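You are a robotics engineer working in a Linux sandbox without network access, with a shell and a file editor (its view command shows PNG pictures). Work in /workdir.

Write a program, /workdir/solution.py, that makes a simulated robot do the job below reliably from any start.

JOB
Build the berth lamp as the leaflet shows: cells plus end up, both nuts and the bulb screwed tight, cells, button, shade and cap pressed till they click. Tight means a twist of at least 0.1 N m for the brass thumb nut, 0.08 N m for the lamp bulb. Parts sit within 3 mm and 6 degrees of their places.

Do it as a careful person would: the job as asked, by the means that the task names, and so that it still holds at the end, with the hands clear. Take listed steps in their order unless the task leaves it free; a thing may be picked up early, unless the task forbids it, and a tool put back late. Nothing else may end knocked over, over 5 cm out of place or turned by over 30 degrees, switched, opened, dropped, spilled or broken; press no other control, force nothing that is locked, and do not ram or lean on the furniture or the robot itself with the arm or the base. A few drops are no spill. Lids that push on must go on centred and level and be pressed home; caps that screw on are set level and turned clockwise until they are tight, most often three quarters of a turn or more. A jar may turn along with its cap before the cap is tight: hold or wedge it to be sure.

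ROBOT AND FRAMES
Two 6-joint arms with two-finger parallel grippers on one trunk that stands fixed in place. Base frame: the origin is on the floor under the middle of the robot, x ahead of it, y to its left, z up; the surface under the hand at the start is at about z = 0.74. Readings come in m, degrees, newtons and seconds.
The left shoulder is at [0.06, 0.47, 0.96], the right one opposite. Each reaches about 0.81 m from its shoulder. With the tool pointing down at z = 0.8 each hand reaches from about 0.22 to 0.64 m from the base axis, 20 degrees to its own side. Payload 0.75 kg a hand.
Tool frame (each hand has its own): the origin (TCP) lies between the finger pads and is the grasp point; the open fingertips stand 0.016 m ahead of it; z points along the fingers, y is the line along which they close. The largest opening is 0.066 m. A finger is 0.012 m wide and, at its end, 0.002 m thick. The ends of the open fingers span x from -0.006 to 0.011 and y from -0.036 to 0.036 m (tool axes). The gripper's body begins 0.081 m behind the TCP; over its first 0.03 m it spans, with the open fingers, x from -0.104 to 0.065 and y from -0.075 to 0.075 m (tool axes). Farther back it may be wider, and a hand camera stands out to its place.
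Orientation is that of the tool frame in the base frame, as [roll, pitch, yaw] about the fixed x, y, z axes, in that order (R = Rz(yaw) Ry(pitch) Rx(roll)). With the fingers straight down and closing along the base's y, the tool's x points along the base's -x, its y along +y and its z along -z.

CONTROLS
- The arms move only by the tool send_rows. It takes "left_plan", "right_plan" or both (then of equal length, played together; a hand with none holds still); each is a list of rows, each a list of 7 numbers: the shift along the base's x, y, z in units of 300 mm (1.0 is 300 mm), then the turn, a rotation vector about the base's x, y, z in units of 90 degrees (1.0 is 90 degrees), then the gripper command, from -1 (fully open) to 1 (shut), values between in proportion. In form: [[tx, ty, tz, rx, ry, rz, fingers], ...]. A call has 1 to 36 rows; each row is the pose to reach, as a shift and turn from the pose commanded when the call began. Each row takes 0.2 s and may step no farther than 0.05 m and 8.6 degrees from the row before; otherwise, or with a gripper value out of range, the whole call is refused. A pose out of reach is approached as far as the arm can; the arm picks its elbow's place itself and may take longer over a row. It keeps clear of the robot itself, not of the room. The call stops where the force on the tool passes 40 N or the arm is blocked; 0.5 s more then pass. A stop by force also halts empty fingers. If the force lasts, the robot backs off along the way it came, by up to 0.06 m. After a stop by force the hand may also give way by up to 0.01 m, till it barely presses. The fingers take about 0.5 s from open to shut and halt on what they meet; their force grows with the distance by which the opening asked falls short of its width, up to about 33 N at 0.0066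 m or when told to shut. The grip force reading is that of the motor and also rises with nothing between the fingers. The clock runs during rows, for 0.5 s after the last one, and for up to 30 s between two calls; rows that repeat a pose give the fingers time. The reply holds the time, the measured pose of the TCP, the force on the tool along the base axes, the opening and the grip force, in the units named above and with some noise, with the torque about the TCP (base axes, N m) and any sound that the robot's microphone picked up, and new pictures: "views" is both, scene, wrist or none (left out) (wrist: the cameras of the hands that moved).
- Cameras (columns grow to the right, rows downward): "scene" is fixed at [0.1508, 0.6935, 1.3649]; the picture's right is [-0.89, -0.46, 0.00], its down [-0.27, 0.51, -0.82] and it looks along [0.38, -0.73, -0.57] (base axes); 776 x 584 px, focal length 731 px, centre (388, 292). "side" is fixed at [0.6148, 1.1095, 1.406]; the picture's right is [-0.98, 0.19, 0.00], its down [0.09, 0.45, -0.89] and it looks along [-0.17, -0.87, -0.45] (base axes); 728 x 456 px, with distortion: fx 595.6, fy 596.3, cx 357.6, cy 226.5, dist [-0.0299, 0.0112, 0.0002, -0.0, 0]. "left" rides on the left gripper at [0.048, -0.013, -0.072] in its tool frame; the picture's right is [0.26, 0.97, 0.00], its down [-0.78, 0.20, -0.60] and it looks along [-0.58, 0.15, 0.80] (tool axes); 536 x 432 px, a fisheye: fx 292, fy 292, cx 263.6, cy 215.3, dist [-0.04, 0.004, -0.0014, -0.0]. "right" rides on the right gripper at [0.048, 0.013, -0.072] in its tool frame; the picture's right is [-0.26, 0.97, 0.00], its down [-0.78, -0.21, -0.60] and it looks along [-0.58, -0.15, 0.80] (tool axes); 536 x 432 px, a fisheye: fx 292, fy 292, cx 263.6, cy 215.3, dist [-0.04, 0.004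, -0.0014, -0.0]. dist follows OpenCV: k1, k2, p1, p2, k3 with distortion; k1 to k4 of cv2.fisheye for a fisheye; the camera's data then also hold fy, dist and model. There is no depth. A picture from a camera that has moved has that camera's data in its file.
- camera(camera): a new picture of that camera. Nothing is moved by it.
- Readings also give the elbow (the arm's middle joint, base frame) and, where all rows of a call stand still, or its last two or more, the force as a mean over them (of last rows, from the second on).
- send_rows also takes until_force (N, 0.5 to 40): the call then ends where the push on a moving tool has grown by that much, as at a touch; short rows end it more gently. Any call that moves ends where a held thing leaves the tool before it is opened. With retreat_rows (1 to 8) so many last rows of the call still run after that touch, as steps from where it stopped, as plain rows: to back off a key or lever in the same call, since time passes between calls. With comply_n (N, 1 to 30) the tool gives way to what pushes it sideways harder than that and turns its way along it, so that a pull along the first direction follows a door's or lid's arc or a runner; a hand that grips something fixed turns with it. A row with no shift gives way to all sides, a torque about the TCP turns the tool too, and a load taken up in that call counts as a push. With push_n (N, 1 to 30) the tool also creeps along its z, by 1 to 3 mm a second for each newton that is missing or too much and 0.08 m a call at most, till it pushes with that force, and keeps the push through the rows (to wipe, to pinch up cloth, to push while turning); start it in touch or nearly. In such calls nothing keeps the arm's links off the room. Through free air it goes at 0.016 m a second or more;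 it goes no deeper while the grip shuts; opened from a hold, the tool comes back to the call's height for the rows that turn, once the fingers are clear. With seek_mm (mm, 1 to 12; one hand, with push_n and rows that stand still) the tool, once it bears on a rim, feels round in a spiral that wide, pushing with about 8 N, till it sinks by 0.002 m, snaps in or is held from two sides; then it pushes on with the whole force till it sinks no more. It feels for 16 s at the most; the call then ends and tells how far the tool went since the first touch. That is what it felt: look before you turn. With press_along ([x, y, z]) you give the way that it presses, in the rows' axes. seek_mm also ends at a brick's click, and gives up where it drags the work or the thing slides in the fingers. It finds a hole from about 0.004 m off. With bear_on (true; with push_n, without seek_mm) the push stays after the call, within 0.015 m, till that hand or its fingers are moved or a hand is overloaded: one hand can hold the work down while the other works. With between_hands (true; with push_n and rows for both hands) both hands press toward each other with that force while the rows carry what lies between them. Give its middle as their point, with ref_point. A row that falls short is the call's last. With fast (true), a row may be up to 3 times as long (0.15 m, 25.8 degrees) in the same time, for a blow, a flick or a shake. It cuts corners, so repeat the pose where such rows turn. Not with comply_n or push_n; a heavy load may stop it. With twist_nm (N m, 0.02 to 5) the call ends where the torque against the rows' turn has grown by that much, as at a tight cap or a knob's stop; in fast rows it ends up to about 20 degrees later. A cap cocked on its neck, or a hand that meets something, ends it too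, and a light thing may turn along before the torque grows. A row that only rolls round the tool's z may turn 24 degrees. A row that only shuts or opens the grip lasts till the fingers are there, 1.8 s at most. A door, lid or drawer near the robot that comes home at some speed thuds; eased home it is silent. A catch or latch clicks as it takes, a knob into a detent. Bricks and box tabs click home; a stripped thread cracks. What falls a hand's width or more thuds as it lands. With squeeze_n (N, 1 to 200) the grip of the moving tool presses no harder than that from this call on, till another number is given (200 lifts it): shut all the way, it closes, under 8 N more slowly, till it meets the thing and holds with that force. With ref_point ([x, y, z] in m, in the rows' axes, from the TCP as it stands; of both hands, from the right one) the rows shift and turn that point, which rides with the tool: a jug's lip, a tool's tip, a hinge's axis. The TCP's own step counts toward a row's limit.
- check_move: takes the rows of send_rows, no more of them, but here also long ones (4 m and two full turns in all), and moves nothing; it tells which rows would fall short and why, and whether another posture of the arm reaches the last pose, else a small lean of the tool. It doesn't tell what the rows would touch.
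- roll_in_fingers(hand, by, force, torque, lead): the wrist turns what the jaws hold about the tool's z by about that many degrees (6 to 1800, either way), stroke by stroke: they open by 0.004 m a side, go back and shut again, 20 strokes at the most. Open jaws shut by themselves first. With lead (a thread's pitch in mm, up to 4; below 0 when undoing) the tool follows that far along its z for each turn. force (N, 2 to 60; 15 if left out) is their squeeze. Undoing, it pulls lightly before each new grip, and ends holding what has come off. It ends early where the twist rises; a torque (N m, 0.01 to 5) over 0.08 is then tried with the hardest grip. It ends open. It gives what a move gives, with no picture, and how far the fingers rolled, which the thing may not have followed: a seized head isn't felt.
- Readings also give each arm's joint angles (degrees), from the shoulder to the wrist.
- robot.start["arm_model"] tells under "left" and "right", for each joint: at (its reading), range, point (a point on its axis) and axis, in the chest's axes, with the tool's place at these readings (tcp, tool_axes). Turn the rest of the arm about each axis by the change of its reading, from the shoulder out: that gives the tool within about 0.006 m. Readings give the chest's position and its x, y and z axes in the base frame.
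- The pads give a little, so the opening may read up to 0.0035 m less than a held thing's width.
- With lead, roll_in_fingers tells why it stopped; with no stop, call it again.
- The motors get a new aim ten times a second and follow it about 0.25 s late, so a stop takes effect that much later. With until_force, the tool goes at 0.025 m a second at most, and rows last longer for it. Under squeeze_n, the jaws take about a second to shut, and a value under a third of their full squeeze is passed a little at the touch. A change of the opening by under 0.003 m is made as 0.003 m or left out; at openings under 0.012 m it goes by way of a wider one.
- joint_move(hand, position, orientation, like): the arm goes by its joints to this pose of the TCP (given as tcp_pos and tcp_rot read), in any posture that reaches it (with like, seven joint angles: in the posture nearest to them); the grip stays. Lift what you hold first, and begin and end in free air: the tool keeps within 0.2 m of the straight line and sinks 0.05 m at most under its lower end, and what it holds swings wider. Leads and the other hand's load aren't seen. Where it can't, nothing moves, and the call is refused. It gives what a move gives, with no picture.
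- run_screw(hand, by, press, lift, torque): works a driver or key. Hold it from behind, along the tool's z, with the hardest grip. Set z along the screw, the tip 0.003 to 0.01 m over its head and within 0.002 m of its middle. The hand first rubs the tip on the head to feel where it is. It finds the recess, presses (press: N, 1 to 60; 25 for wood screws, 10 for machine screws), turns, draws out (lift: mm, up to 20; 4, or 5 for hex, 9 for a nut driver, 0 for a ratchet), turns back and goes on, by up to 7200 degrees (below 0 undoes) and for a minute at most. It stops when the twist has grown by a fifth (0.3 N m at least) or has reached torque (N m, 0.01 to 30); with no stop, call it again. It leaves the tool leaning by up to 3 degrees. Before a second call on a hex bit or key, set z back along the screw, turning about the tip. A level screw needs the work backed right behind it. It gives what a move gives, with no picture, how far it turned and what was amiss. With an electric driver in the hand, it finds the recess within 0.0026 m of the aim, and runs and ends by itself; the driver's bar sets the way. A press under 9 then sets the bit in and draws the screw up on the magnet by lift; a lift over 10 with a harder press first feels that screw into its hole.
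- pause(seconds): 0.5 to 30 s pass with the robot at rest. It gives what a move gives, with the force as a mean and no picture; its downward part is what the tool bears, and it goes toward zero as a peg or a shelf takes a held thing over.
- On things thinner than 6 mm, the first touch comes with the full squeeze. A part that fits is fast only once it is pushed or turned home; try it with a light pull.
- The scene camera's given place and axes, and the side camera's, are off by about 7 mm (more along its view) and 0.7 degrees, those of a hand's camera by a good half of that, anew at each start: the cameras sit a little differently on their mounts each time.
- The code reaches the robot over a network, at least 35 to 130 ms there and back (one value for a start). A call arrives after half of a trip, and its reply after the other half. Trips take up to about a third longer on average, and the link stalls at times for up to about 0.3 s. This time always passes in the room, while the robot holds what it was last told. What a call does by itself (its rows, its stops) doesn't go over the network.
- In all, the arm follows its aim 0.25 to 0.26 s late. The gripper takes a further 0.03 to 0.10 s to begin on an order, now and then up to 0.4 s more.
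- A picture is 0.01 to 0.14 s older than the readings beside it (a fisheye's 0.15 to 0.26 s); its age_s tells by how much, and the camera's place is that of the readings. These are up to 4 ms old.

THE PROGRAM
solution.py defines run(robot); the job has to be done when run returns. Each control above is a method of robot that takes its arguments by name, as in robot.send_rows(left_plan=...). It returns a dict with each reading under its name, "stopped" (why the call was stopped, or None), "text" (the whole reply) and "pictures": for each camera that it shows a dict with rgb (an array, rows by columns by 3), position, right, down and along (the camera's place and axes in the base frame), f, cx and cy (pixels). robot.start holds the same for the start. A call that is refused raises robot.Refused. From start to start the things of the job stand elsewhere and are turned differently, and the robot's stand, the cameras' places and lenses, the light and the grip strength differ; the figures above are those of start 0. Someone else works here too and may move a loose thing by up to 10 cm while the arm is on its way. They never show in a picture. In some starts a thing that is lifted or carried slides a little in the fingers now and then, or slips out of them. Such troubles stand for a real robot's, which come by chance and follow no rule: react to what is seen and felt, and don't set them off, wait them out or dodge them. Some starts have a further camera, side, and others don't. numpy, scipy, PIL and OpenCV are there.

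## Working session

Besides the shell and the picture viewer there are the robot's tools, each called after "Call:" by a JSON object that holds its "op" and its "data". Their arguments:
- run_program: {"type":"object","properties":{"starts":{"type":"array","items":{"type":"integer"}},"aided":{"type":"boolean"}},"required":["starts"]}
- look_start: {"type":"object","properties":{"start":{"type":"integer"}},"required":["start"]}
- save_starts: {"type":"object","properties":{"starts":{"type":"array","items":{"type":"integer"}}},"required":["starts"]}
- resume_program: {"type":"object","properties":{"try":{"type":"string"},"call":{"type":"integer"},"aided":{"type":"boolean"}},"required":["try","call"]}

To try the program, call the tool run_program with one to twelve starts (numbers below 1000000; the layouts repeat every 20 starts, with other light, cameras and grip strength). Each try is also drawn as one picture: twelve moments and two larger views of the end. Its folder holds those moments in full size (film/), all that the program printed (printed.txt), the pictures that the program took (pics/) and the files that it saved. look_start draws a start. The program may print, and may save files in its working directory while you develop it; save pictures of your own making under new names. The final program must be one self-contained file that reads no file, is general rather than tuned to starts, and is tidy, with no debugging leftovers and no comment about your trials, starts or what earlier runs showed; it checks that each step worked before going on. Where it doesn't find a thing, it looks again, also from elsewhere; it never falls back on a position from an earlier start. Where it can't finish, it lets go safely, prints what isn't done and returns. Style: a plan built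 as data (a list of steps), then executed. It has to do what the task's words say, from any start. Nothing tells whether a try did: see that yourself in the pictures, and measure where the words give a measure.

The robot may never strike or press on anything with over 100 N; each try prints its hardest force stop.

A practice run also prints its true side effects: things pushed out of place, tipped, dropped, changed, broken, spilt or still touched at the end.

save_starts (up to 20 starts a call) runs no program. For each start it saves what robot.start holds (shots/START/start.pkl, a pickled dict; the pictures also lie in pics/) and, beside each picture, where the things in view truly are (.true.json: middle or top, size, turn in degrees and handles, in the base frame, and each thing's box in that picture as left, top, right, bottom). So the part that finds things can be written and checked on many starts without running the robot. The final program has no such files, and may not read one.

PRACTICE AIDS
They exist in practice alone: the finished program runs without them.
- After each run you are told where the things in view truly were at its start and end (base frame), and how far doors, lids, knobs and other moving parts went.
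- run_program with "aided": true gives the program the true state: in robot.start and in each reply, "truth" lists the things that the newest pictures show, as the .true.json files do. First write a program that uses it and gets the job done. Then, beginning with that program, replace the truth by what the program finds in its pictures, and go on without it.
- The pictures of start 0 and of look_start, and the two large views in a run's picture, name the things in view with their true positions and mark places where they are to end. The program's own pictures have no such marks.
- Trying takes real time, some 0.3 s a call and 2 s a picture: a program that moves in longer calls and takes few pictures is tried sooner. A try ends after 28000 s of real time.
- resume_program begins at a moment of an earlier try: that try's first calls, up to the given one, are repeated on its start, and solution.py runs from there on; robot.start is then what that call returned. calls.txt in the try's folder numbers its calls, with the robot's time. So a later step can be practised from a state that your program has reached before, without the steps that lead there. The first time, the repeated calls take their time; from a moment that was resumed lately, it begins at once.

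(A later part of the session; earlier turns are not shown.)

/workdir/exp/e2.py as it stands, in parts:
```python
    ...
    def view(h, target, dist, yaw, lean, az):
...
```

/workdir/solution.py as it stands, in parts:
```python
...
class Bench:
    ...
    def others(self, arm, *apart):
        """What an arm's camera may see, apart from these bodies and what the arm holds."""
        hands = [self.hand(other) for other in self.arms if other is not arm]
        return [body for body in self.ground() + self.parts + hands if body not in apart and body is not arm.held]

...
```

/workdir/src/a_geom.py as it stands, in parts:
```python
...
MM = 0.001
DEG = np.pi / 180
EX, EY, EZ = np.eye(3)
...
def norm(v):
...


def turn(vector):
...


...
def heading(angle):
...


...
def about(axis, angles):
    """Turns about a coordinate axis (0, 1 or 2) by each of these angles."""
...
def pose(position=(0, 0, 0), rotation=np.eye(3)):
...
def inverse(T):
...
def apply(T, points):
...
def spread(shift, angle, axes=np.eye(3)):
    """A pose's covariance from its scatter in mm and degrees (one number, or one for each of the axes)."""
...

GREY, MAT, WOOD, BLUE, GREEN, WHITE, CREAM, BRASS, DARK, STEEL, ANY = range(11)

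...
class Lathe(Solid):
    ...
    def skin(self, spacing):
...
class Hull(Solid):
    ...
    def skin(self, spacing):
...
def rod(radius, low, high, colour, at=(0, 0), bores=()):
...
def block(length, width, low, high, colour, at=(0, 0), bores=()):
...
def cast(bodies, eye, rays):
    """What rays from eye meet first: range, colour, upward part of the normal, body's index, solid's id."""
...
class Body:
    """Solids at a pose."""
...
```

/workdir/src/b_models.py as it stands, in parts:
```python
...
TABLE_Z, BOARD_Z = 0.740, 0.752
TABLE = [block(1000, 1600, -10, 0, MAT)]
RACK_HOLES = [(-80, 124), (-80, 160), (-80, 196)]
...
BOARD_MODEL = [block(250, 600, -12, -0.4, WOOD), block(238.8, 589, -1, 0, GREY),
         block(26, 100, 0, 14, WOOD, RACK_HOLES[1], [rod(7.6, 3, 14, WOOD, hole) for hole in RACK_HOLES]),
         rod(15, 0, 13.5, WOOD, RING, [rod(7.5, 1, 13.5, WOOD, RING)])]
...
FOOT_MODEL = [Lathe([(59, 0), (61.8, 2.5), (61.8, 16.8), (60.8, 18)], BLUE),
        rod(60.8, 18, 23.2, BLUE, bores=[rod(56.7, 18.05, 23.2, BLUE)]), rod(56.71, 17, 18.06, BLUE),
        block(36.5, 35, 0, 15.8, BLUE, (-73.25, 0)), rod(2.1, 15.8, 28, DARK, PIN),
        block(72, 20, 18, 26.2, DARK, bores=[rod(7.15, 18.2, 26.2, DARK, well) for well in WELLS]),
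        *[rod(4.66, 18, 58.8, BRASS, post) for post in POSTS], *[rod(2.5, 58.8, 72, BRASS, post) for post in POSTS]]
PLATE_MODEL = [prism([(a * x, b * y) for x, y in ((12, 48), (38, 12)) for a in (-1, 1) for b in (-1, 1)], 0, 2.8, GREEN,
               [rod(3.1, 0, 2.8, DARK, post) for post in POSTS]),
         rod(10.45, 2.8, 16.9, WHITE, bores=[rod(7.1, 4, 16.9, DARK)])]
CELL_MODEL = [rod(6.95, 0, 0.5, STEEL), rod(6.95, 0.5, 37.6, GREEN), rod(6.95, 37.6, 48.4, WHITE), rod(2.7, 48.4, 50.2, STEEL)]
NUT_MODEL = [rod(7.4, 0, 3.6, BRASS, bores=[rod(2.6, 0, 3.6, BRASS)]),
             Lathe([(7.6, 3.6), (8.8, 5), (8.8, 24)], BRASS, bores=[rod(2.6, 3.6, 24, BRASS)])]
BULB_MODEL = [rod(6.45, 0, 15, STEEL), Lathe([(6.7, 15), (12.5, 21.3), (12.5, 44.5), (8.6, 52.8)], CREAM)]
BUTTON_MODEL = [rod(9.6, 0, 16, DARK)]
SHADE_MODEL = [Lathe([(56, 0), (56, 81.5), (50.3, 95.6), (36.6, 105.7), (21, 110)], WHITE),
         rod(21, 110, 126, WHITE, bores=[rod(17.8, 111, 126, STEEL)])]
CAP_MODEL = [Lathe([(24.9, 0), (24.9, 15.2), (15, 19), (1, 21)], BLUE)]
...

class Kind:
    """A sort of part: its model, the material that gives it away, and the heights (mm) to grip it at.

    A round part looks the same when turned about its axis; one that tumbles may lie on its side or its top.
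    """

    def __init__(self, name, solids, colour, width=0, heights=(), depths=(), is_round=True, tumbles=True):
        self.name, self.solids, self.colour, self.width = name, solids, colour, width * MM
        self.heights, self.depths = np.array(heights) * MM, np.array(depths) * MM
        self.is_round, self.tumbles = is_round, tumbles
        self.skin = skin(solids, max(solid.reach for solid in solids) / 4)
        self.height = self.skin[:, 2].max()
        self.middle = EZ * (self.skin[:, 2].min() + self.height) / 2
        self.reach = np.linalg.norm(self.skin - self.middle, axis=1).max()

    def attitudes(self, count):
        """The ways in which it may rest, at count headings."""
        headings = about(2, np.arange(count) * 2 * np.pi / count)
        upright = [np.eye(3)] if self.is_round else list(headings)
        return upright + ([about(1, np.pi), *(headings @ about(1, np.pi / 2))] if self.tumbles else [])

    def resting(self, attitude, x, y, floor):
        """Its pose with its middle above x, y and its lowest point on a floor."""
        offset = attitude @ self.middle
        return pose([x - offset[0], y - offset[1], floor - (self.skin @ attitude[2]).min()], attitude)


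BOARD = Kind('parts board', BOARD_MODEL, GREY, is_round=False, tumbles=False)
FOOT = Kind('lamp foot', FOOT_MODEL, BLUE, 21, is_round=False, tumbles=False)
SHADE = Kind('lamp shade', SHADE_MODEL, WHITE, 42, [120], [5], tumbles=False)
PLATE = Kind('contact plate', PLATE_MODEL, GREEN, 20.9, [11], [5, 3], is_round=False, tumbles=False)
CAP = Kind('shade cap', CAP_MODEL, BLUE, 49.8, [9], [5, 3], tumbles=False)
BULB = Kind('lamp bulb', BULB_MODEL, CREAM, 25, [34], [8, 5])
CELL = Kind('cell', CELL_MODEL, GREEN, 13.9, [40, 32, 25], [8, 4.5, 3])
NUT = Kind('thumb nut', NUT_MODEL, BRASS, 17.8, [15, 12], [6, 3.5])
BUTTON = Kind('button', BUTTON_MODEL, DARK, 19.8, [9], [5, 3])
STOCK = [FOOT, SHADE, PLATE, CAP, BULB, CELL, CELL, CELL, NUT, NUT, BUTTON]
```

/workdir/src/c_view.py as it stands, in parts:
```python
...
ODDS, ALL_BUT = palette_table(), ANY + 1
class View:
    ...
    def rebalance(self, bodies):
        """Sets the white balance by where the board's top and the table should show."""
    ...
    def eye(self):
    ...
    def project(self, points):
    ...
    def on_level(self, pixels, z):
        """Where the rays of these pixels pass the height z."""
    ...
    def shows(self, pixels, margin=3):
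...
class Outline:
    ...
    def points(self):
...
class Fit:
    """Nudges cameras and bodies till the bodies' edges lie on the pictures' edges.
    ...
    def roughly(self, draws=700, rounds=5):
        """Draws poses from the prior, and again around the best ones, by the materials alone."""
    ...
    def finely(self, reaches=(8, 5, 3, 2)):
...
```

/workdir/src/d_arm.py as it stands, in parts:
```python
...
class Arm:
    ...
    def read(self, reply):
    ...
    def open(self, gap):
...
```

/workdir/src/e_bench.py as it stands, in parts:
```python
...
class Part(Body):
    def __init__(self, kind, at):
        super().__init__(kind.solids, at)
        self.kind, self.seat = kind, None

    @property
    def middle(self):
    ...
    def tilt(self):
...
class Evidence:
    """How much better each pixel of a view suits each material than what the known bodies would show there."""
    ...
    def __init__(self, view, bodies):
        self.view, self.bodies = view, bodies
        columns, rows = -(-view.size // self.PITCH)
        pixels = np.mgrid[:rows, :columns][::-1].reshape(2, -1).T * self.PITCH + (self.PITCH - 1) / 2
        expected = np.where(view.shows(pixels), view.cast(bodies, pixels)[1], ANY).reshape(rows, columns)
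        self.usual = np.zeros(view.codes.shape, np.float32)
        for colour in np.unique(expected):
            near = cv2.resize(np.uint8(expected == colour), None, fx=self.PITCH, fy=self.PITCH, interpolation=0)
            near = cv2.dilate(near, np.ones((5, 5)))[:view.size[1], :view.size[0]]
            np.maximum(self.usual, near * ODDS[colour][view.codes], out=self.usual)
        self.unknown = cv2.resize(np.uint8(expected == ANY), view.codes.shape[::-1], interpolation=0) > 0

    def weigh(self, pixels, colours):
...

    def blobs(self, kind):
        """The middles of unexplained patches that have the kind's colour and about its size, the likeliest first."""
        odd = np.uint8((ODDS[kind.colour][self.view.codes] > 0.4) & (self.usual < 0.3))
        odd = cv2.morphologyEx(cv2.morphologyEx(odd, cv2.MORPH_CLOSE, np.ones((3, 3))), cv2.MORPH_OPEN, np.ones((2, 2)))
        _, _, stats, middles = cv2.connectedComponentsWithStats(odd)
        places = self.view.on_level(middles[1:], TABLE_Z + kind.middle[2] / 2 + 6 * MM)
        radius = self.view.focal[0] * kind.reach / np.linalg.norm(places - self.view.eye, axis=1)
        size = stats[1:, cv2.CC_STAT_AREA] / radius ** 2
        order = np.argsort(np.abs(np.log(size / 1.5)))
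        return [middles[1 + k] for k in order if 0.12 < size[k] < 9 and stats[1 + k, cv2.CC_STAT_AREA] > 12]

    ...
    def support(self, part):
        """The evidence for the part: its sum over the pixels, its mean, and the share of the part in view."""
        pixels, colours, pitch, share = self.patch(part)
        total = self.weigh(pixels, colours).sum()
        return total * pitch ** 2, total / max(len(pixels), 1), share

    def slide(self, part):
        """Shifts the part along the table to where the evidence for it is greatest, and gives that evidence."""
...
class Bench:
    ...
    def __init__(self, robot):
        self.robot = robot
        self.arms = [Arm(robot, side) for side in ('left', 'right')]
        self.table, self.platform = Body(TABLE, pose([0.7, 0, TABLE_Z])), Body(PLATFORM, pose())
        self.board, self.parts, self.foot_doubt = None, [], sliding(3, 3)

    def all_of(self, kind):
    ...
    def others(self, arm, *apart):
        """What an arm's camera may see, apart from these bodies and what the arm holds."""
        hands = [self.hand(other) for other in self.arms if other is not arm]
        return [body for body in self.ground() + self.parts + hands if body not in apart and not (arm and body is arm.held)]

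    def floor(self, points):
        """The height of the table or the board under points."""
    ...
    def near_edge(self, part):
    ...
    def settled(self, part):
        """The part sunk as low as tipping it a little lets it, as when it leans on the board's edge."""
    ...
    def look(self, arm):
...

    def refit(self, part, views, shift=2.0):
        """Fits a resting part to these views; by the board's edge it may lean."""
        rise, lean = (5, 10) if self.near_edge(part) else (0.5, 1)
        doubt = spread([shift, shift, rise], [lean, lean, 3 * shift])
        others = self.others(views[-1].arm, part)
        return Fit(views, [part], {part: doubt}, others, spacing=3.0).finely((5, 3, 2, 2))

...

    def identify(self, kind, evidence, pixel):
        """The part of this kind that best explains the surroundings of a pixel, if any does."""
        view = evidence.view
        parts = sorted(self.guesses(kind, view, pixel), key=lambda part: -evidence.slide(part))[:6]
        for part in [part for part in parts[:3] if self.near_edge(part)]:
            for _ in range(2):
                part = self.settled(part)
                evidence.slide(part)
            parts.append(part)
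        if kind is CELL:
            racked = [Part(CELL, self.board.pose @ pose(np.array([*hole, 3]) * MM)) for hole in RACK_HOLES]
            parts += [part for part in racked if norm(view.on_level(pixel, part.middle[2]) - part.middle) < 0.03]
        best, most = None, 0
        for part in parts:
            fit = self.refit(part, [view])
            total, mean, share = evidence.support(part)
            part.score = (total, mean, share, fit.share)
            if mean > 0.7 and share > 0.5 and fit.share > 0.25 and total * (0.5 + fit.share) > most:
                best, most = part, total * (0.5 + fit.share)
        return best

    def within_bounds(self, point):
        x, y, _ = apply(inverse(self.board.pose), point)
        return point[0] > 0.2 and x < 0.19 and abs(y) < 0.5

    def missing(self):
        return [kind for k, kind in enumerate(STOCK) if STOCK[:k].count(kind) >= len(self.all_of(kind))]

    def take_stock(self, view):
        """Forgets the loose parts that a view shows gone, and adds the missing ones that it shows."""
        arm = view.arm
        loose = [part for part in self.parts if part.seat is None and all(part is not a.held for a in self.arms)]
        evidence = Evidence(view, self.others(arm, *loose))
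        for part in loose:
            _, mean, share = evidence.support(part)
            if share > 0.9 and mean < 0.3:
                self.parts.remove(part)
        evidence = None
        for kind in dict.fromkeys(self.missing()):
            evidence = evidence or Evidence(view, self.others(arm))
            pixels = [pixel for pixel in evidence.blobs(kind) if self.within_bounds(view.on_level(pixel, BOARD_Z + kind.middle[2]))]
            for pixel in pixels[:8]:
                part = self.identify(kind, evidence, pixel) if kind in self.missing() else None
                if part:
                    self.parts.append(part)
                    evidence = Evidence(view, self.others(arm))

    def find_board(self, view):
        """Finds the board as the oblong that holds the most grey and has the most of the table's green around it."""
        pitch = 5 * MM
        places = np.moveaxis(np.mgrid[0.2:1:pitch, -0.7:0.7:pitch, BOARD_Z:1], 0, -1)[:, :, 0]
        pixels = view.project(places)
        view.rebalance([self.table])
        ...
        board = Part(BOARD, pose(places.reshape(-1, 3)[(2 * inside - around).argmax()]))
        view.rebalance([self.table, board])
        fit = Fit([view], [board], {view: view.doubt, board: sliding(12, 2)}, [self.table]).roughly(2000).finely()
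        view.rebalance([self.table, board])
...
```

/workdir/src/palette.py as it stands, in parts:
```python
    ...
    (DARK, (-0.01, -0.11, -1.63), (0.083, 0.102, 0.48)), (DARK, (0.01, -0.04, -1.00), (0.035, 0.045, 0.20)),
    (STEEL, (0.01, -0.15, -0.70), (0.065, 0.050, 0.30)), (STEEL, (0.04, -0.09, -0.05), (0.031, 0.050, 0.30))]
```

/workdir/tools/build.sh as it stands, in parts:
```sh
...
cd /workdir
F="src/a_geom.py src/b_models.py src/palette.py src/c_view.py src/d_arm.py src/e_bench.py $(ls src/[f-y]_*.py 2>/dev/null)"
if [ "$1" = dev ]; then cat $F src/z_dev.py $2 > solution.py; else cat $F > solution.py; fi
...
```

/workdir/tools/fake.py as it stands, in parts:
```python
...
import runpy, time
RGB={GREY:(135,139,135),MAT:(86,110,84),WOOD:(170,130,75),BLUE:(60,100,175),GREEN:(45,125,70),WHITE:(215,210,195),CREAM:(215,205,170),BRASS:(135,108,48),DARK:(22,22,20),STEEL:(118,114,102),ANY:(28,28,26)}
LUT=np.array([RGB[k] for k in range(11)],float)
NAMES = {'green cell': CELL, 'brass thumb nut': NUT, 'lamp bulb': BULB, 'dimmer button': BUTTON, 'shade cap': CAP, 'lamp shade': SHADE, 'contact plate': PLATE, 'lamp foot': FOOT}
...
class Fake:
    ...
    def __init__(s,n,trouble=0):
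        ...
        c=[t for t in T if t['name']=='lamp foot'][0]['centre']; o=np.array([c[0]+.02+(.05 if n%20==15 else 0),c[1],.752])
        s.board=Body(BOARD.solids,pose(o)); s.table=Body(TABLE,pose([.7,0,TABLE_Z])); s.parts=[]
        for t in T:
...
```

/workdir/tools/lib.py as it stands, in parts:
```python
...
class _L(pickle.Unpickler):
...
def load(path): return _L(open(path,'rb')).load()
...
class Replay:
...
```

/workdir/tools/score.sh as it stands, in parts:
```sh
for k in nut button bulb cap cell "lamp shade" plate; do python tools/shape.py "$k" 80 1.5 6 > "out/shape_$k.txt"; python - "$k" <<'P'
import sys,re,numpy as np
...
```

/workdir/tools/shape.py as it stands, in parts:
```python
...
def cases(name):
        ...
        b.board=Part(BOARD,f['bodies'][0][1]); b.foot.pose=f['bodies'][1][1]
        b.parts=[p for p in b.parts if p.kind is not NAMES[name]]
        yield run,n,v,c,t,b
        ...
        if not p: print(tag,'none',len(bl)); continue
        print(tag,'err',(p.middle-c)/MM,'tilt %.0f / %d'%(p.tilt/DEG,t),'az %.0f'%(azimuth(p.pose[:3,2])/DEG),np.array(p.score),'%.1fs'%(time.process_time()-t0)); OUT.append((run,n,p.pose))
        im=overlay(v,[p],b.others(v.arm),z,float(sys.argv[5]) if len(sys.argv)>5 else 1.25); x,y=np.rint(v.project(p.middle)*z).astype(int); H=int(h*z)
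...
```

View /workdir/out/m.png

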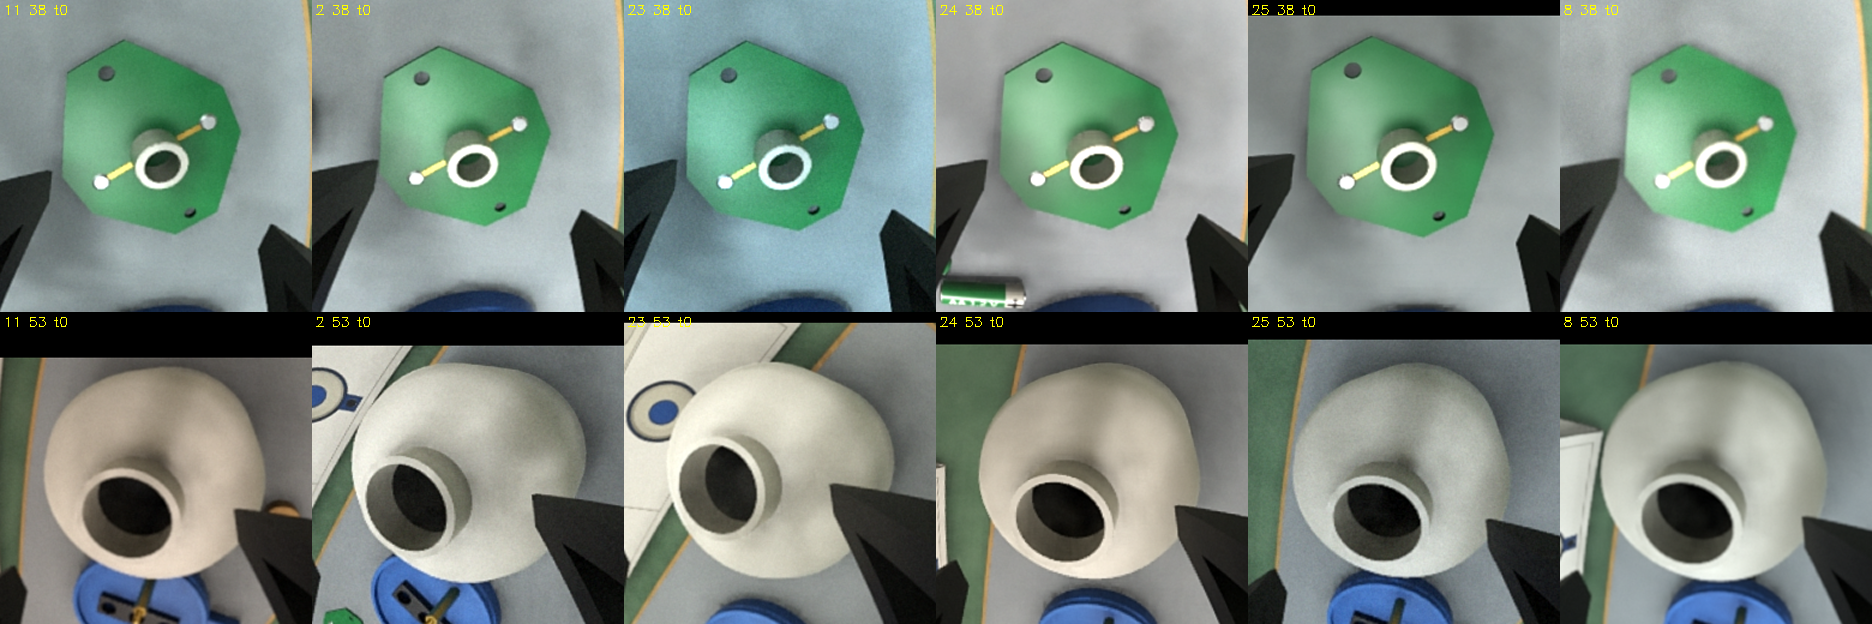

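```bash
cd /workdir; python - <<'E'
s=open('src/b_models.py').read()
i=s.index('class Kind:')
s=s[:i]+'''class Kind:
    """A sort of part: its model, the material that gives it away, and how strongly that does so as a rule.

    A round part looks the same when turned about its axis; one that tumbles may lie on its side or its top.
    It is gripped across its width, at one of the heights and with the fingertips one of the depths beyond (mm).
    """

    def __init__(self, name, solids, colour, vivid, width=0, heights=(), depths=(), is_round=True, tumbles=False):
        self.name, self.solids, self.colour, self.vivid = name, solids, colour, vivid
        self.width, self.heights, self.depths = width * MM, np.array(heights) * MM, np.array(depths) * MM
        self.is_round, self.tumbles = is_round, tumbles
        self.skin = skin(solids, max(solid.reach for solid in solids) / 4)
        self.height = self.skin[:, 2].max()
        self.middle = EZ * (self.skin[:, 2].min() + self.height) / 2
        self.reach = np.linalg.norm(self.skin - self.middle, axis=1).max()

    def attitudes(self, count):
        """The ways in which it may rest, at count headings."""
        headings = about(2, np.arange(count) * 2 * np.pi / count)
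        upright = [np.eye(3)] if self.is_round else list(headings)
        return upright + ([about(1, np.pi), *(headings @ about(1, np.pi / 2))] if self.tumbles else [])

    def resting(self, attitude, x, y, floor):
        """Its pose with its middle above x, y and its lowest point on a floor."""
        offset = attitude @ self.middle
        return pose([x - offset[0], y - offset[1], floor - (self.skin @ attitude[2]).min()], attitude)


BOARD = Kind('parts board', BOARD_MODEL, GREY, 2.0, is_round=False)
FOOT = Kind('lamp foot', FOOT_MODEL, BLUE, 2.0, 20.8, is_round=False)
PLATE = Kind('contact plate', PLATE_MODEL, GREEN, 1.9, 20.9, [11], [5, 3], is_round=False)
CAP = Kind('shade cap', CAP_MODEL, BLUE, 2.2, 49.8, [9], [5, 3])
SHADE = Kind('lamp shade', SHADE_MODEL, WHITE, 0.8, 42, [120], [5])
BULB = Kind('lamp bulb', BULB_MODEL, CREAM, 1.8, 25, [36], [8, 5], tumbles=True)
CELL = Kind('cell', CELL_MODEL, GREEN, 1.5, 13.9, [42, 34, 25], [7, 4.5, 3], tumbles=True)
BUTTON = Kind('button', BUTTON_MODEL, DARK, 1.5, 19.4, [10], [5, 3], tumbles=True)
NUT = Kind('thumb nut', NUT_MODEL, BRASS, 2.1, 17.6, [16, 12], [7, 4], tumbles=True)
STOCK = [FOOT, PLATE, CAP, SHADE, BULB, CELL, CELL, CELL, BUTTON, NUT, NUT]
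'''
open('src/b_models.py','w').write(s)

s=open('src/e_bench.py').read()
s=s.replace('''        self.kind, self.seat = kind, None

''','''        self.kind, self.seat, self.seen_from = kind, None, np.inf

    def move_to(self, T):
        """Takes a new pose; of those that look the same, the nearest."""
        spins = 360 if self.kind.is_round else 2 if self.kind is PLATE else 1
        self.pose = max(T @ pose(rotation=about(2, np.arange(spins) * 2 * np.pi / spins)),
                        key=lambda twin: np.sum(twin[:3, :3] * self.pose[:3, :3]))

''')
s=s.replace('''    def blobs(self, kind):
        """The middles of unexplained patches that have the kind's colour and about its size, the likeliest first."""
        odd = np.uint8((ODDS[kind.colour][self.view.codes] > 0.4) & (self.usual < 0.3))
''','''    def blobs(self, kind, bounds):
        """The middles of unexplained patches that have the kind's colour and about its size, the likeliest first."""
        inside = self.spread_out(bounds(self.view.on_level(self.pixels, BOARD_Z + kind.middle[2])))
        odd = np.uint8(inside & (ODDS[kind.colour][self.view.codes] > np.maximum(self.usual + 0.2, 0.4)))
''')
s=s.replace('''        pixels = np.mgrid[:rows, :columns][::-1].reshape(2, -1).T * self.PITCH + (self.PITCH - 1) / 2
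        expected = np.where(view.shows(pixels), view.cast(bodies, pixels)[1], ANY).reshape(rows, columns)
''','''        self.pixels = np.mgrid[:rows, :columns][::-1].reshape(2, -1).T * self.PITCH + (self.PITCH - 1) / 2
        expected = np.where(view.shows(self.pixels), view.cast(bodies, self.pixels)[1], ANY)
''').replace('''            near = cv2.resize(np.uint8(expected == colour), None, fx=self.PITCH, fy=self.PITCH, interpolation=0)
            near = cv2.dilate(near, np.ones((5, 5)))[:view.size[1], :view.size[0]]
''','''            near = cv2.dilate(self.spread_out(expected == colour), np.ones((5, 5)))
''').replace('''        self.unknown = cv2.resize(np.uint8(expected == ANY), view.codes.shape[::-1], interpolation=0) > 0
''','''        self.unknown = self.spread_out(expected == ANY)

    def spread_out(self, flags):
        """A picture of full size from a flag for each sampled pixel."""
        width, height = self.view.size
        flags = np.uint8(flags).reshape(-(-height // self.PITCH), -1)
        return flags.repeat(self.PITCH, 0).repeat(self.PITCH, 1)[:height, :width]
''')
s=s.replace('''        """The evidence for the part: its sum over the pixels, its mean, and the share of the part in view."""''','''        """The evidence for the part: its sum, its mean against the usual one, and the share of the part in view."""''')
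s=s.replace("return total * pitch ** 2, total / max(len(pixels), 1), share","return total * pitch ** 2, total / max(len(pixels), 1) / part.kind.vivid, share")
i=s.index('        best, most = None, 0'); j=s.index('    def find_board')
s=s[:i]+'''        best, most = None, 0
        for part in parts:
            edges = self.refit(part, [view]).share
            total, mean, share = evidence.support(part)
            part.seen_from, part.merit = norm(part.middle - view.eye), min(mean, 1.1) * edges
            part.score = (total, mean, share, edges)
            if mean > 0.55 and share > 0.5 and part.merit > 0.27 and total * (0.5 + edges) > most:
                best, most = part, total * (0.5 + edges)
        return best

    def within_bounds(self, points):
        x, y, _ = np.moveaxis(apply(inverse(self.board.pose), points), -1, 0)
        return (points[..., 0] > 0.2) & (x < np.where(abs(y) < 0.27, 0.15, 0.25)) & (abs(y) < 0.52)

    def loose(self):
        return [part for part in self.parts if part.seat is None and all(part is not arm.held for arm in self.arms)]

    def missing(self):
        return [kind for k, kind in enumerate(STOCK) if STOCK[:k].count(kind) >= len(self.all_of(kind))]

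    def check_known(self, view):
        """Identifies anew the loose parts that a view shows changed, or from nearer by; forgets those that are gone."""
        for part in self.loose():
            distance = norm(part.middle - view.eye)
            if part.kind is FOOT or distance > 0.4 or not view.shows(view.project(part.middle)):
                continue
            evidence = Evidence(view, self.others(view.arm, part))
            _, mean, share = evidence.support(part)
            if share > 0.7 and (mean < 0.5 or distance < 0.7 * part.seen_from):
                found = self.identify(part.kind, evidence, view.project(part.middle), part)
                if found:
                    part.move_to(found.pose)
                    part.seen_from = distance
                elif mean < 0.5 and share > 0.85:
                    self.parts.remove(part)

    def find_missing(self, view):
        evidence = None
        for kind in self.missing():
            evidence = evidence or Evidence(view, self.others(view.arm))
            found = [self.identify(kind, evidence, pixel) for pixel in evidence.blobs(kind, self.within_bounds)[:5]]
            found = [part for part in found if part and self.within_bounds(part.middle)]
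            if found:
                self.parts.append(max(found, key=lambda part: part.merit))
                evidence = None

'''+s[j:]
s=s.replace("def identify(self, kind, evidence, pixel):","def identify(self, kind, evidence, pixel, *known):")
s=s.replace('''        best, most = None, 0
        for part in parts:
            edges = self.refit(part, [view]).share''','''        best, most = None, 0
        for part in parts + [Part(kind, part.pose) for part in known]:
            edges = self.refit(part, [view], *known).share''')
s=s.replace('''    def refit(self, part, views, shift=2.0):''','''    def refit(self, part, views, *apart):''').replace('''        doubt = spread([shift, shift, rise], [lean, lean, 3 * shift])
        others = self.others(views[-1].arm, part)''','''        doubt = spread([2, 2, rise], [lean, lean, 6])
        others = self.others(views[-1].arm, part, *apart)''')
s=s.replace("if body not in apart and not (arm and body is arm.held)]","if body not in apart and body is not arm.held]")
open('src/e_bench.py','w').write(s)
E
cat > tools/det.py <<'E'
# offline test of the stock keeping on all pictures of run 010
exec(open('/workdir/tools/lib.py').read())
import time, io
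NAMES = {'green cell': CELL, 'brass thumb nut': NUT, 'lamp bulb': BULB, 'dimmer button': BUTTON, 'shade cap': CAP, 'lamp shade': SHADE, 'contact plate': PLATE, 'lamp foot': FOOT}
for st in sys.argv[1:]:
    run='/workdir/runs/010_start'+st; LK=load(run+'/looks.pkl'); R=Replay(run); F=load(run+'/fits.pkl')
    ns=[n for n in LK if any(f['n']==n and len(f['bodies'])==2 for f in F)]
    parts=[]; allT=sum([LK[n][2] for n in LK],[]); out=[]; t0=time.process_time()
    def err(p):
        t=min([t for t in allT if NAMES.get(t['name']) is p.kind],key=lambda t:norm(t['centre']-p.middle)); return norm(p.middle-t['centre'])/MM-15*(p.kind is FOOT),t['tilt']
    for n in ns:
        b=_L(io.BytesIO(LK[n][0])).load(); b.robot=R; R.n=n; arm=b.arms[LK[n][1]=='right']; b.board=Part(BOARD,b.board.pose); b.parts=parts
        v=b.look(arm); old=list(parts); poses=[p.pose for p in old]; b.check_known(v); b.find_missing(v)
        for p,T in zip(old,poses):
            if p not in parts: out.append('%d -%s(%.0f)'%(n,p.kind.name.split()[-1],err(p)[0]))
            elif p.pose is not T and err(p)[0]>4 and p.kind is not FOOT: out.append('%d ~%s(%.0f)'%(n,p.kind.name.split()[-1],err(p)[0]))
        out+=['%d +%s(%.0f%s)'%(n,p.kind.name.split()[-1],err(p)[0],' '+str(np.array(p.score[1:])) if err(p)[0]>10 else '') for p in parts if p not in old]
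    print(st,'%.0fs'%(time.process_time()-t0),' '.join(out)); print('   end',' '.join('%s %.1f %.0f/%d'%(p.kind.name.split()[-1],err(p)[0],p.tilt/DEG,err(p)[1]) for p in parts),'missing',[k.name for k in b.missing()])
E
export OPENBLAS_NUM_THREADS=1; python tools/det.py 8 2 11 & python tools/det.py 23 24 25; wait
```

```text
Traceback (most recent call last):
  File "/workdir/tools/det.py", line 12, in <module>
    b=_L(io.BytesIO(LK[n][0])).load(); b.robot=R; R.n=n; arm=b.arms[LK[n][1]=='right']; b.board=Part(BOARD,b.board.pose); b.parts=parts
                                                                                                           ^^^^^^^^^^^^
AttributeError: 'NoneType' object has no attribute 'pose'
Traceback (most recent call last):
  File "/workdir/tools/det.py", line 12, in <module>
    b=_L(io.BytesIO(LK[n][0])).load(); b.robot=R; R.n=n; arm=b.arms[LK[n][1]=='right']; b.board=Part(BOARD,b.board.pose); b.parts=parts
                                                                                                           ^^^^^^^^^^^^
AttributeError: 'NoneType' object has no attribute 'pose'
```

```bash
cd /workdir; sed -i "s/b.board=Part(BOARD,b.board.pose)/b.board=Part(BOARD,[f for f in F if f['n']==n][-1]['bodies'][0][1])/" tools/det.py; export OPENBLAS_NUM_THREADS=1; python tools/det.py 8 2 11 & python tools/det.py 23 24 25; wait
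```

```text
23 16s 14 +foot(1) 14 +plate(1) 14 +cell(0) 14 +cell(1) 16 +nut(1) 16 +nut(1) 18 +cap(1) 18 +bulb(2) 18 +button(6) 24 +cell(1)
   end foot 0.2 0/0 plate 0.7 0/0 cell 0.3 90/90 cell 0.3 91/90 nut 1.0 92/90 nut 0.7 90/90 cap 0.6 21/21 bulb 0.7 93/90 button 0.7 0/0 cell 0.2 0/0 missing ['lamp shade']
24 15s 14 +foot(1) 14 +plate(1) 14 +cap(1) 14 +bulb(1) 14 +cell(1) 14 +cell(2) 14 +cell(1) 14 +button(21 [0.83 0.99 0.7 ]) 16 +nut(1) 16 +nut(1) 18 +shade(6) 24 -cell(1) 32 +cell(1) 55 -button(2) 55 +button(1)
   end foot 0.2 0/0 plate 0.5 0/0 cap 0.6 0/0 bulb 0.5 90/90 cell 1.3 91/90 cell 3.4 93/90 nut 0.5 90/90 nut 1.4 0/0 shade 0.4 0/0 cell 0.6 90/90 button 1.2 0/0 missing []
25 20s 14 +foot(1) 14 +plate(1) 14 +cell(1) 14 +button(1) 16 +cell(1) 16 +nut(4) 16 +nut(5) 18 +cap(1) 18 +shade(3) 28 +cell(9) 43 +bulb(1)
   end foot 0.2 0/0 plate 0.5 0/0 cell 0.6 90/90 button 0.5 180/180 cell 1.1 90/90 nut 1.4 88/89 nut 0.7 0/0 cap 0.3 0/0 shade 0.7 0/0 cell 3.5 1/0 bulb 1.5 90/90 missing []
8 19s 14 +plate(1) 14 +cap(1) 14 +bulb(1) 14 +cell(1) 14 +cell(5) 14 +cell(1) 14 +nut(2) 16 +nut(1) 18 +foot(1) 18 +shade(16 [1.73 0.97 0.52]) 32 ~bulb(8) 41 +button(2) 45 ~shade(11) 53 ~shade(9)
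   end plate 0.5 0/0 cap 0.3 1/0 bulb 1.1 89/90 cell 0.3 90/90 cell 1.3 77/75 cell 1.2 90/90 nut 0.7 180/180 nut 1.1 90/90 foot 0.6 0/0 shade 9.4 7/0 button 1.2 0/0 missing []
2 17s 14 +foot(1) 14 +plate(1) 14 +cap(1) 14 +cell(1) 14 +cell(0) 14 +cell(6) 14 +button(1) 14 +nut(1) 16 +nut(3) 18 +bulb(2) 24 -nut(3) 24 +nut(3) 45 +shade(89 [2.34 0.96 0.31])
   end foot 0.2 0/0 plate 0.7 0/0 cap 0.5 0/0 cell 0.6 90/90 cell 0.4 90/90 cell 2.5 90/90 button 0.5 180/180 nut 0.5 90/90 bulb 0.7 91/90 nut 0.7 90/90 shade 89.0 14/0 missing []
11 20s 14 +foot(1) 14 +plate(2) 14 +cap(13 [0.75 0.86 0.52]) 14 +cell(1) 14 +cell(3) 14 +button(3) 14 +nut(2) 14 +nut(3) 28 +cell(1) 34 -cell(1) 41 +bulb(1) 45 +cell(10) 53 +shade(0)
   end foot 0.2 1/0 plate 0.9 0/0 cap 0.8 0/0 cell 0.7 90/90 cell 1.1 92/90 button 0.5 90/90 nut 0.9 90/90 nut 1.5 0/180 bulb 1.5 90/90 cell 9.8 0/17 shade 0.2 0/0 missing []
```

```bash
cd /workdir; python - <<'E'
s=open('src/b_models.py').read()
s=s.replace("TABLE = [block(1000, 1600, -10, 0, MAT)]","TABLE = [block(640, 1100, -30, -12, MAT, (-180, 0)), *[block(110, 290, -30, -12, MAT, (195, y)) for y in (-405, 405)]]")
open('src/b_models.py','w').write(s)
s=open('src/e_bench.py').read()
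s=s.replace("Body(TABLE, pose([0.7, 0, TABLE_Z]))","Body(TABLE, pose([0.55, 0, BOARD_Z]))")
s=s.replace("    def blobs(self, kind, bounds):","    def blobs(self, kind):").replace('''        inside = self.spread_out(bounds(self.view.on_level(self.pixels, BOARD_Z + kind.middle[2])))
        odd = np.uint8(inside & (ODDS[kind.colour][self.view.codes] > np.maximum(self.usual + 0.2, 0.4)))
''','''        odd = np.uint8(ODDS[kind.colour][self.view.codes] > np.maximum(self.usual + 0.2, 0.4))
''').replace("self.pixels","pixels").replace("evidence.blobs(kind, self.within_bounds)","evidence.blobs(kind)").replace("found = [part for part in found if part and self.within_bounds(part.middle)]","found = [part for part in found if part and part.middle[0] > 0.2]")
i=s.index('    def within_bounds'); j=s.index('    def loose'); s=s[:i]+s[j:]
i=s.index('    def refit'); j=s.index('    def loose')
s=s[:i]+'''    def refit(self, part, views, *apart):
        """Fits a resting part to these views; one that leans is less sure of its height and its tilt."""
        rise, lean = (3, 6) if abs(np.sin(2 * part.tilt)) > 0.07 else (0.5, 1)
        shift = max(2, part.kind.reach / MM / 10)
        fit = Fit(views, [part], {part: spread([shift, shift, rise], [lean, lean, 6])},
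                  self.others(views[-1].arm, part, *apart), spacing=3.0)
        return (fit.roughly(300) if shift > 4 else fit).finely((5, 3, 2, 2))

    def guesses(self, kind, view, pixel):
        """The ways in which a part of this kind may rest behind a pixel."""
        for attitude, floor in itertools.product(kind.attitudes(18), (TABLE_Z, BOARD_Z)):
            middle = view.on_level(pixel, apply(kind.resting(attitude, 0, 0, floor), kind.middle)[2])
            if floor in self.floor(middle + kind.reach / 3 * np.array([EX, EY, -EX, -EY])):
                yield Part(kind, kind.resting(attitude, *middle[:2], floor))

    def racked(self, view, pixel):
        """The ways in which a cell may stand in the rack behind a pixel."""
        for hole, k in itertools.product(RACK_HOLES, range(9)):
            at = pose(np.array([*hole, 10]) * MM, turn(heading(k * np.pi / 4) * (k > 0) * 14 * DEG))
            cell = Part(CELL, self.board.pose @ at @ pose(-7 * MM * EZ))
            if norm(view.on_level(pixel, cell.middle[2]) - cell.middle) < 0.025:
                yield cell

    def identify(self, kind, evidence, pixel, *known):
        """The part of this kind that best explains the surroundings of a pixel, if any does."""
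        view = evidence.view
        parts = sorted(self.guesses(kind, view, pixel), key=lambda part: -evidence.slide(part))[:6]
        for part in [part for part in parts[:3] if self.near_edge(part)]:
            for _ in range(2):
                part = self.settled(part)
                evidence.slide(part)
            parts.append(part)
        if kind is CELL:
            parts += sorted(self.racked(view, pixel), key=lambda part: -evidence.support(part)[0])[:3]
        best, most = None, 0
        self.tried = []
        for part in parts + [Part(kind, part.pose) for part in known]:
            edges = self.refit(part, [view], *known).share
            total, mean, share = evidence.support(part)
            part.seen_from, part.merit = norm(part.middle - view.eye), min(mean, 1.1) * edges
            part.score = (total, mean, share, edges); self.tried.append(part)
            if mean > 0.55 and share > 0.5 and part.merit > 0.27 and total * (0.5 + edges) > most:
                best, most = part, total * (0.5 + edges)
        return best

'''+s[j:]
s=s.replace('''        view.rebalance([self.table, board])
        self.board = board if''','''        self.table.pose = board.pose
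        self.board = board if''').replace('''        view.rebalance([self.table, board])
        fit = Fit''','''        self.table.pose = board.pose
        view.rebalance([self.table, board])
        fit = Fit''')
open('src/e_bench.py','w').write(s)
s=open('tools/det.py').read(); s=s.replace("b.parts=parts","b.parts=parts; b.table.pose=b.board.pose"); open('tools/det.py','w').write(s)
s=open('tools/shape.py').read(); s=s.replace("b.parts=[p for","b.table.pose=b.board.pose; b.parts=[p for").replace("'%.1fs'%(time.process_time()-t0))","'rival %.2f'%max([q.score[0]*(.5+q.score[3])/p.score[0]/(.5+p.score[3]) for q in b.tried if q.pose[:3,2]@p.pose[:3,2]<.8],default=0))"); open('tools/shape.py','w').write(s)
E
export OPENBLAS_NUM_THREADS=1; python tools/det.py 8 2 11 & python tools/det.py 23 24 25; wait; python tools/shape.py nut 45 3 6 | awk '{printf "%s %s %s|", $1,$2,$NF}';  python tools/shape.py "lamp shade" 150 1 6
```

```text
23 18s 14 +foot(1) 14 +plate(1) 14 +cell(0) 14 +cell(1) 16 +nut(1) 16 +nut(1) 18 +cap(1) 18 +shade(4) 18 +bulb(1) 18 +button(6) 24 +cell(1) 41 -shade(4) 53 +shade(1)
   end foot 0.2 0/0 plate 0.7 0/0 cell 0.3 90/90 cell 0.2 90/90 nut 0.7 90/90 nut 0.6 90/90 cap 0.6 20/21 bulb 1.3 91/90 button 0.5 0/0 cell 0.2 0/0 shade 0.7 0/0 missing []
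24 17s 14 +foot(0) 14 +plate(1) 14 +cap(1) 14 +bulb(1) 14 +cell(1) 14 +cell(1) 14 +cell(1) 14 +button(5) 14 +nut(0) 16 +nut(1) 18 +shade(1) 24 -cell(1) 32 +cell(1) 55 -button(1) 55 +button(1) 57 -shade(0)
   end foot 0.2 0/0 plate 0.5 0/0 cap 0.6 0/0 bulb 0.5 90/90 cell 1.3 91/90 cell 0.9 90/90 nut 0.3 0/0 nut 0.5 90/90 cell 0.6 90/90 button 1.2 0/0 missing ['lamp shade']
25 19s 14 +foot(1) 14 +plate(1) 14 +cell(1) 14 +button(1) 16 +cell(1) 16 +nut(2) 16 +nut(5) 18 +cap(1) 18 +shade(1) 28 +cell(1) 43 +bulb(1) 55 ~cell(4)
   end foot 0.2 0/0 plate 0.5 0/0 cell 0.6 90/90 button 0.5 0/180 cell 1.1 90/90 nut 0.6 90/89 nut 3.9 90/0 cap 0.4 0/0 shade 0.5 0/0 cell 4.4 13/0 bulb 1.5 90/90 missing []
8 23s 14 +plate(1) 14 +cap(1) 14 +bulb(1) 14 +cell(1) 14 +cell(0) 14 +cell(1) 14 +nut(1) 16 +nut(1) 18 +foot(1) 18 +shade(1) 41 +button(2) 45 -shade(1) 49 +shade(1)
   end plate 0.5 0/0 cap 0.5 0/0 bulb 0.5 90/90 cell 0.2 90/90 cell 1.0 90/90 cell 1.5 76/75 nut 1.0 180/180 nut 1.1 90/90 foot 0.5 0/0 button 1.1 180/0 shade 0.5 0/0 missing []
2 18s 14 +foot(1) 14 +plate(1) 14 +cap(1) 14 +cell(1) 14 +cell(0) 14 +cell(3) 14 +button(2) 14 +nut(1) 16 +nut(1) 18 +shade(1) 18 +bulb(1) 24 -nut(1) 24 +nut(3)
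   end foot 0.2 0/0 plate 0.6 0/0 cap 0.6 0/0 cell 0.6 90/90 cell 0.4 90/90 cell 2.7 90/90 button 0.4 0/180 nut 0.6 90/90 shade 0.4 0/0 bulb 0.6 90/90 nut 0.7 90/90 missing []
11 14s 14 +foot(1) 14 +plate(2) 14 +cap(6) 14 +cell(1) 14 +cell(2) 14 +button(3) 14 +nut(2) 14 +nut(13 [1.05 1.   0.75]) 18 +shade(0) 18 +bulb(2) 28 +cell(1) 34 -cell(1) 36 +cell(1)
   end foot 0.1 1/0 plate 0.8 0/0 cap 0.9 1/0 cell 0.8 90/90 cell 1.4 90/90 button 0.7 90/90 nut 0.9 90/90 nut 0.7 180/180 shade 0.4 0/0 bulb 1.4 90/90 cell 0.7 17/17 missing []
11 24 0.99|11 26 0.85|11 28 0.79|11 30 0.99|2 24 0|2 26 0|2 28 0.92|2 30 0.85|23 24 0.87|23 26 0.82|23 28 0.81|23 30 0.95|24 24 0.78|24 26 0.80|24 28 0.81|24 30 0.88|25 24 0.88|25 26 0.84|25 28 1.00|25 30 0.74|8 24 0.90|8 26 0.76|8 28 0.85|8 30 0.83|11 53 err [ 0.15  0.03 -0.11] tilt 0 / 0 az -60 [23988.02     1.17     0.99     0.91] rival 0.00
2 53 err [ 0.11  0.22 -0.27] tilt 0 / 0 az -52 [27993.48     1.29     0.97     0.85] rival 0.00
23 53 err [0.57 0.2  0.05] tilt 0 / 0 az 98 [14630.29     0.73     0.94     0.82] rival 0.00
24 53 err [0.35 0.16 0.29] tilt 0 / 0 az 127 [25958.       1.24     0.99     0.9 ] rival 0.00
25 53 err [ 0.22  0.49 -0.56] tilt 0 / 0 az -54 [22508.97     1.1      1.       0.87] rival 0.00
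8 53 err [ 0.32  0.16 -0.39] tilt 0 / 0 az -14 [26834.38     1.24     1.       0.86] rival 0.00
```

```bash
cd /workdir; python - <<'E'
s=open('src/a_geom.py').read()
s=s.replace("DARK, STEEL, ANY = range(11)","DARK, STEEL, HOLE, ANY = range(12)"); open('src/a_geom.py','w').write(s)
s=open('src/palette.py').read()
s=s.replace("(0.031, 0.050, 0.30))]","(0.031, 0.050, 0.30)),\n    (HOLE, (0.05, -0.20, -1.70), (0.150, 0.200, 0.45))]"); open('src/palette.py','w').write(s)
s=open('src/b_models.py').read()
s=s.replace("rod(2.6, 0, 3.6, BRASS)","rod(2.6, 0, 3.6, HOLE)").replace("rod(2.6, 3.6, 24, BRASS)","rod(2.6, 3.6, 24, HOLE)").replace("rod(3.1, 0, 2.8, DARK, post)","rod(3.1, 0, 2.8, HOLE, post)").replace("rod(7.1, 4, 16.9, DARK)","rod(7.1, 4, 16.9, HOLE)").replace("rod(17.8, 111, 126, STEEL)","rod(17.8, 111, 126, HOLE)")
open('src/b_models.py','w').write(s)
s=open('tools/fake.py').read(); s=s.replace("ANY:(28,28,26)}","HOLE:(30,28,22),ANY:(28,28,26)}").replace("range(11)],float)","range(12)],float)").replace("Body(TABLE,pose([.7,0,TABLE_Z]))","Body([block(2000,2000,-10,0,MAT)],pose([.7,0,TABLE_Z]))"); open('tools/fake.py','w').write(s)
E
cat > tools/nut2.py <<'E'
exec(open('/workdir/tools/shape.py').read().split("\nif __name__")[0])
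C=[c for c in cases('nut')]; P={(r,n):T for r,n,T in pickle.load(open('out/pose_nut.pkl','rb'))}; R=[]
for A,B in zip(C[::2],C[1::2]):
    if (A[0],A[1]) not in P: continue
    run,n,v,c,t,b=A; views=[A[2],B[2]]; evs=[Evidence(x[2],x[5].others(x[2].arm)) for x in(A,B)]; T=P[run,n]
    if t%180==0: T=NUT.resting(about(1,t*DEG),*c[:2],b.floor(c))
    row=[]
    for vs in ([0],[1],[0,1]):
        sc=[]
        for F in (np.eye(4),pose(NUT.middle,about(0,np.pi))@pose(-NUT.middle)):
            p=Part(NUT,T@F); f=b.refit(p,[views[k] for k in vs]); sc.append((sum(evs[k].support(p)[0] for k in vs),f.share,f.hits.sum()))
        sc=np.array(sc); row+=list(sc[1]/sc[0])
    R.append(row); print(run[-2:],n,t,np.array(row))
print(np.mean(R,0),np.std(R,0))
E
python tools/nut2.py
```

```text
11 24 180 [1.   0.92 0.63 0.96 0.78 0.52 0.98 0.78 0.53]
11 28 90 [0.99 0.72 0.8  1.   1.   0.96 1.01 0.92 0.96]
t2 28 90 [0.98 0.96 0.92 1.   0.76 0.71 0.98 0.79 0.75]
23 24 90 [0.99 0.77 0.72 0.96 0.73 0.75 0.99 0.83 0.81]
23 28 90 [1.   0.66 0.7  1.01 0.97 0.91 0.99 0.74 0.75]
24 24 90 [0.97 0.78 0.8  0.97  nan  nan 0.97 0.78 0.8 ]
24 28 0 [0.98 0.61 0.93 0.97 0.69 1.   0.96 0.56 0.85]
25 24 89 [0.98 0.86 0.91 0.99 0.8  0.75 0.99 0.96 0.95]
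25 28 0 [0.97 0.7  1.06 0.97 0.57 0.82 0.96 0.43 0.63]
t8 24 90 [0.98 0.85 0.81 0.99 0.77 0.87 0.99 0.9  0.9 ]
t8 28 180 [0.98 0.76 0.52 0.99 0.66 0.42 0.99 0.55 0.35]
[0.98 0.78 0.8  0.98  nan  nan 0.98 0.75 0.75] [0.01 0.1  0.15 0.02  nan  nan 0.01 0.16 0.18]/workdir/tools/nut2.py:12: RuntimeWarning: invalid value encountered in divide
  sc=np.array(sc); row+=list(sc[1]/sc[0])
```

```bash
cd /workdir; sed -i 's/total \* (0.5 + edges)/total * (0.2 + edges)/g; s/elif mean < 0.5 and share > 0.85:/elif mean < 0.3 and share > 0.85:/' src/e_bench.py; sed -i 's/(\.5+q.score/(.2+q.score/; s/(\.5+p.score/(.2+p.score/' tools/shape.py; export OPENBLAS_NUM_THREADS=1; (python tools/det.py 8 2 11 & python tools/det.py 23 24 25; wait) | grep -o -E " [0-9]+ [-~][a-z]+\([0-9]+\)|end.*"; python tools/shape.py nut 45 3 6 | awk '{printf "%s %s %s|", $1,$2,$NF}'
```

```text
 45 -shade(2)
end foot 0.2 0/0 plate 0.7 0/0 cell 0.3 90/90 cell 0.3 90/90 nut 0.7 90/90 nut 0.6 90/90 cap 0.9 20/21 bulb 1.3 91/90 button 0.5 0/0 cell 0.2 0/0 shade 0.7 0/0 missing []
 28 -cell(1)
 55 -button(1)
end foot 0.2 0/0 plate 0.5 0/0 cap 0.7 0/0 bulb 0.5 90/90 cell 1.4 91/90 cell 0.9 90/90 nut 1.4 0/0 nut 0.5 90/90 shade 0.4 0/0 cell 0.6 90/90 button 1.2 0/0 missing []
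end foot 0.2 0/0 plate 0.5 0/0 cell 0.6 90/90 button 0.5 180/180 cell 1.2 90/90 nut 0.6 90/89 nut 0.6 0/0 cap 0.5 0/0 shade 0.5 0/0 cell 0.2 0/0 bulb 1.5 90/90 missing []
end plate 0.5 0/0 cap 0.5 0/0 bulb 0.5 90/90 cell 0.3 90/90 cell 0.9 90/90 cell 1.3 76/75 nut 0.9 180/180 nut 1.1 90/90 foot 0.5 0/0 shade 0.4 0/0 button 1.1 180/0 missing []
 24 -nut(3)
end foot 0.2 0/0 plate 0.6 0/0 cap 0.6 0/0 cell 0.6 90/90 cell 0.4 90/90 cell 2.6 90/90 button 0.5 0/180 nut 0.6 90/90 shade 0.4 0/0 bulb 0.6 90/90 nut 0.7 90/90 missing []
 34 -cell(1)
end foot 0.1 1/0 plate 0.9 0/0 cap 0.8 0/0 cell 0.7 90/90 cell 1.4 90/90 button 0.6 90/90 nut 1.0 90/90 nut 1.1 180/180 shade 0.4 0/0 bulb 1.4 90/90 cell 0.8 17/17 missing []
11 24 0.78|11 26 0.75|11 28 0.74|11 30 0.98|2 24 0|2 26 0|2 28 0.90|2 30 0.82|23 24 0.78|23 26 0.79|23 28 0.78|23 30 0.92|24 24 0.73|24 26 0.70|24 28 0.76|24 30 0.64|25 24 0.84|25 26 0.79|25 28 0.94|25 30 0.65|8 24 0.87|8 26 0.70|8 28 0.82|8 30 0.70|
```

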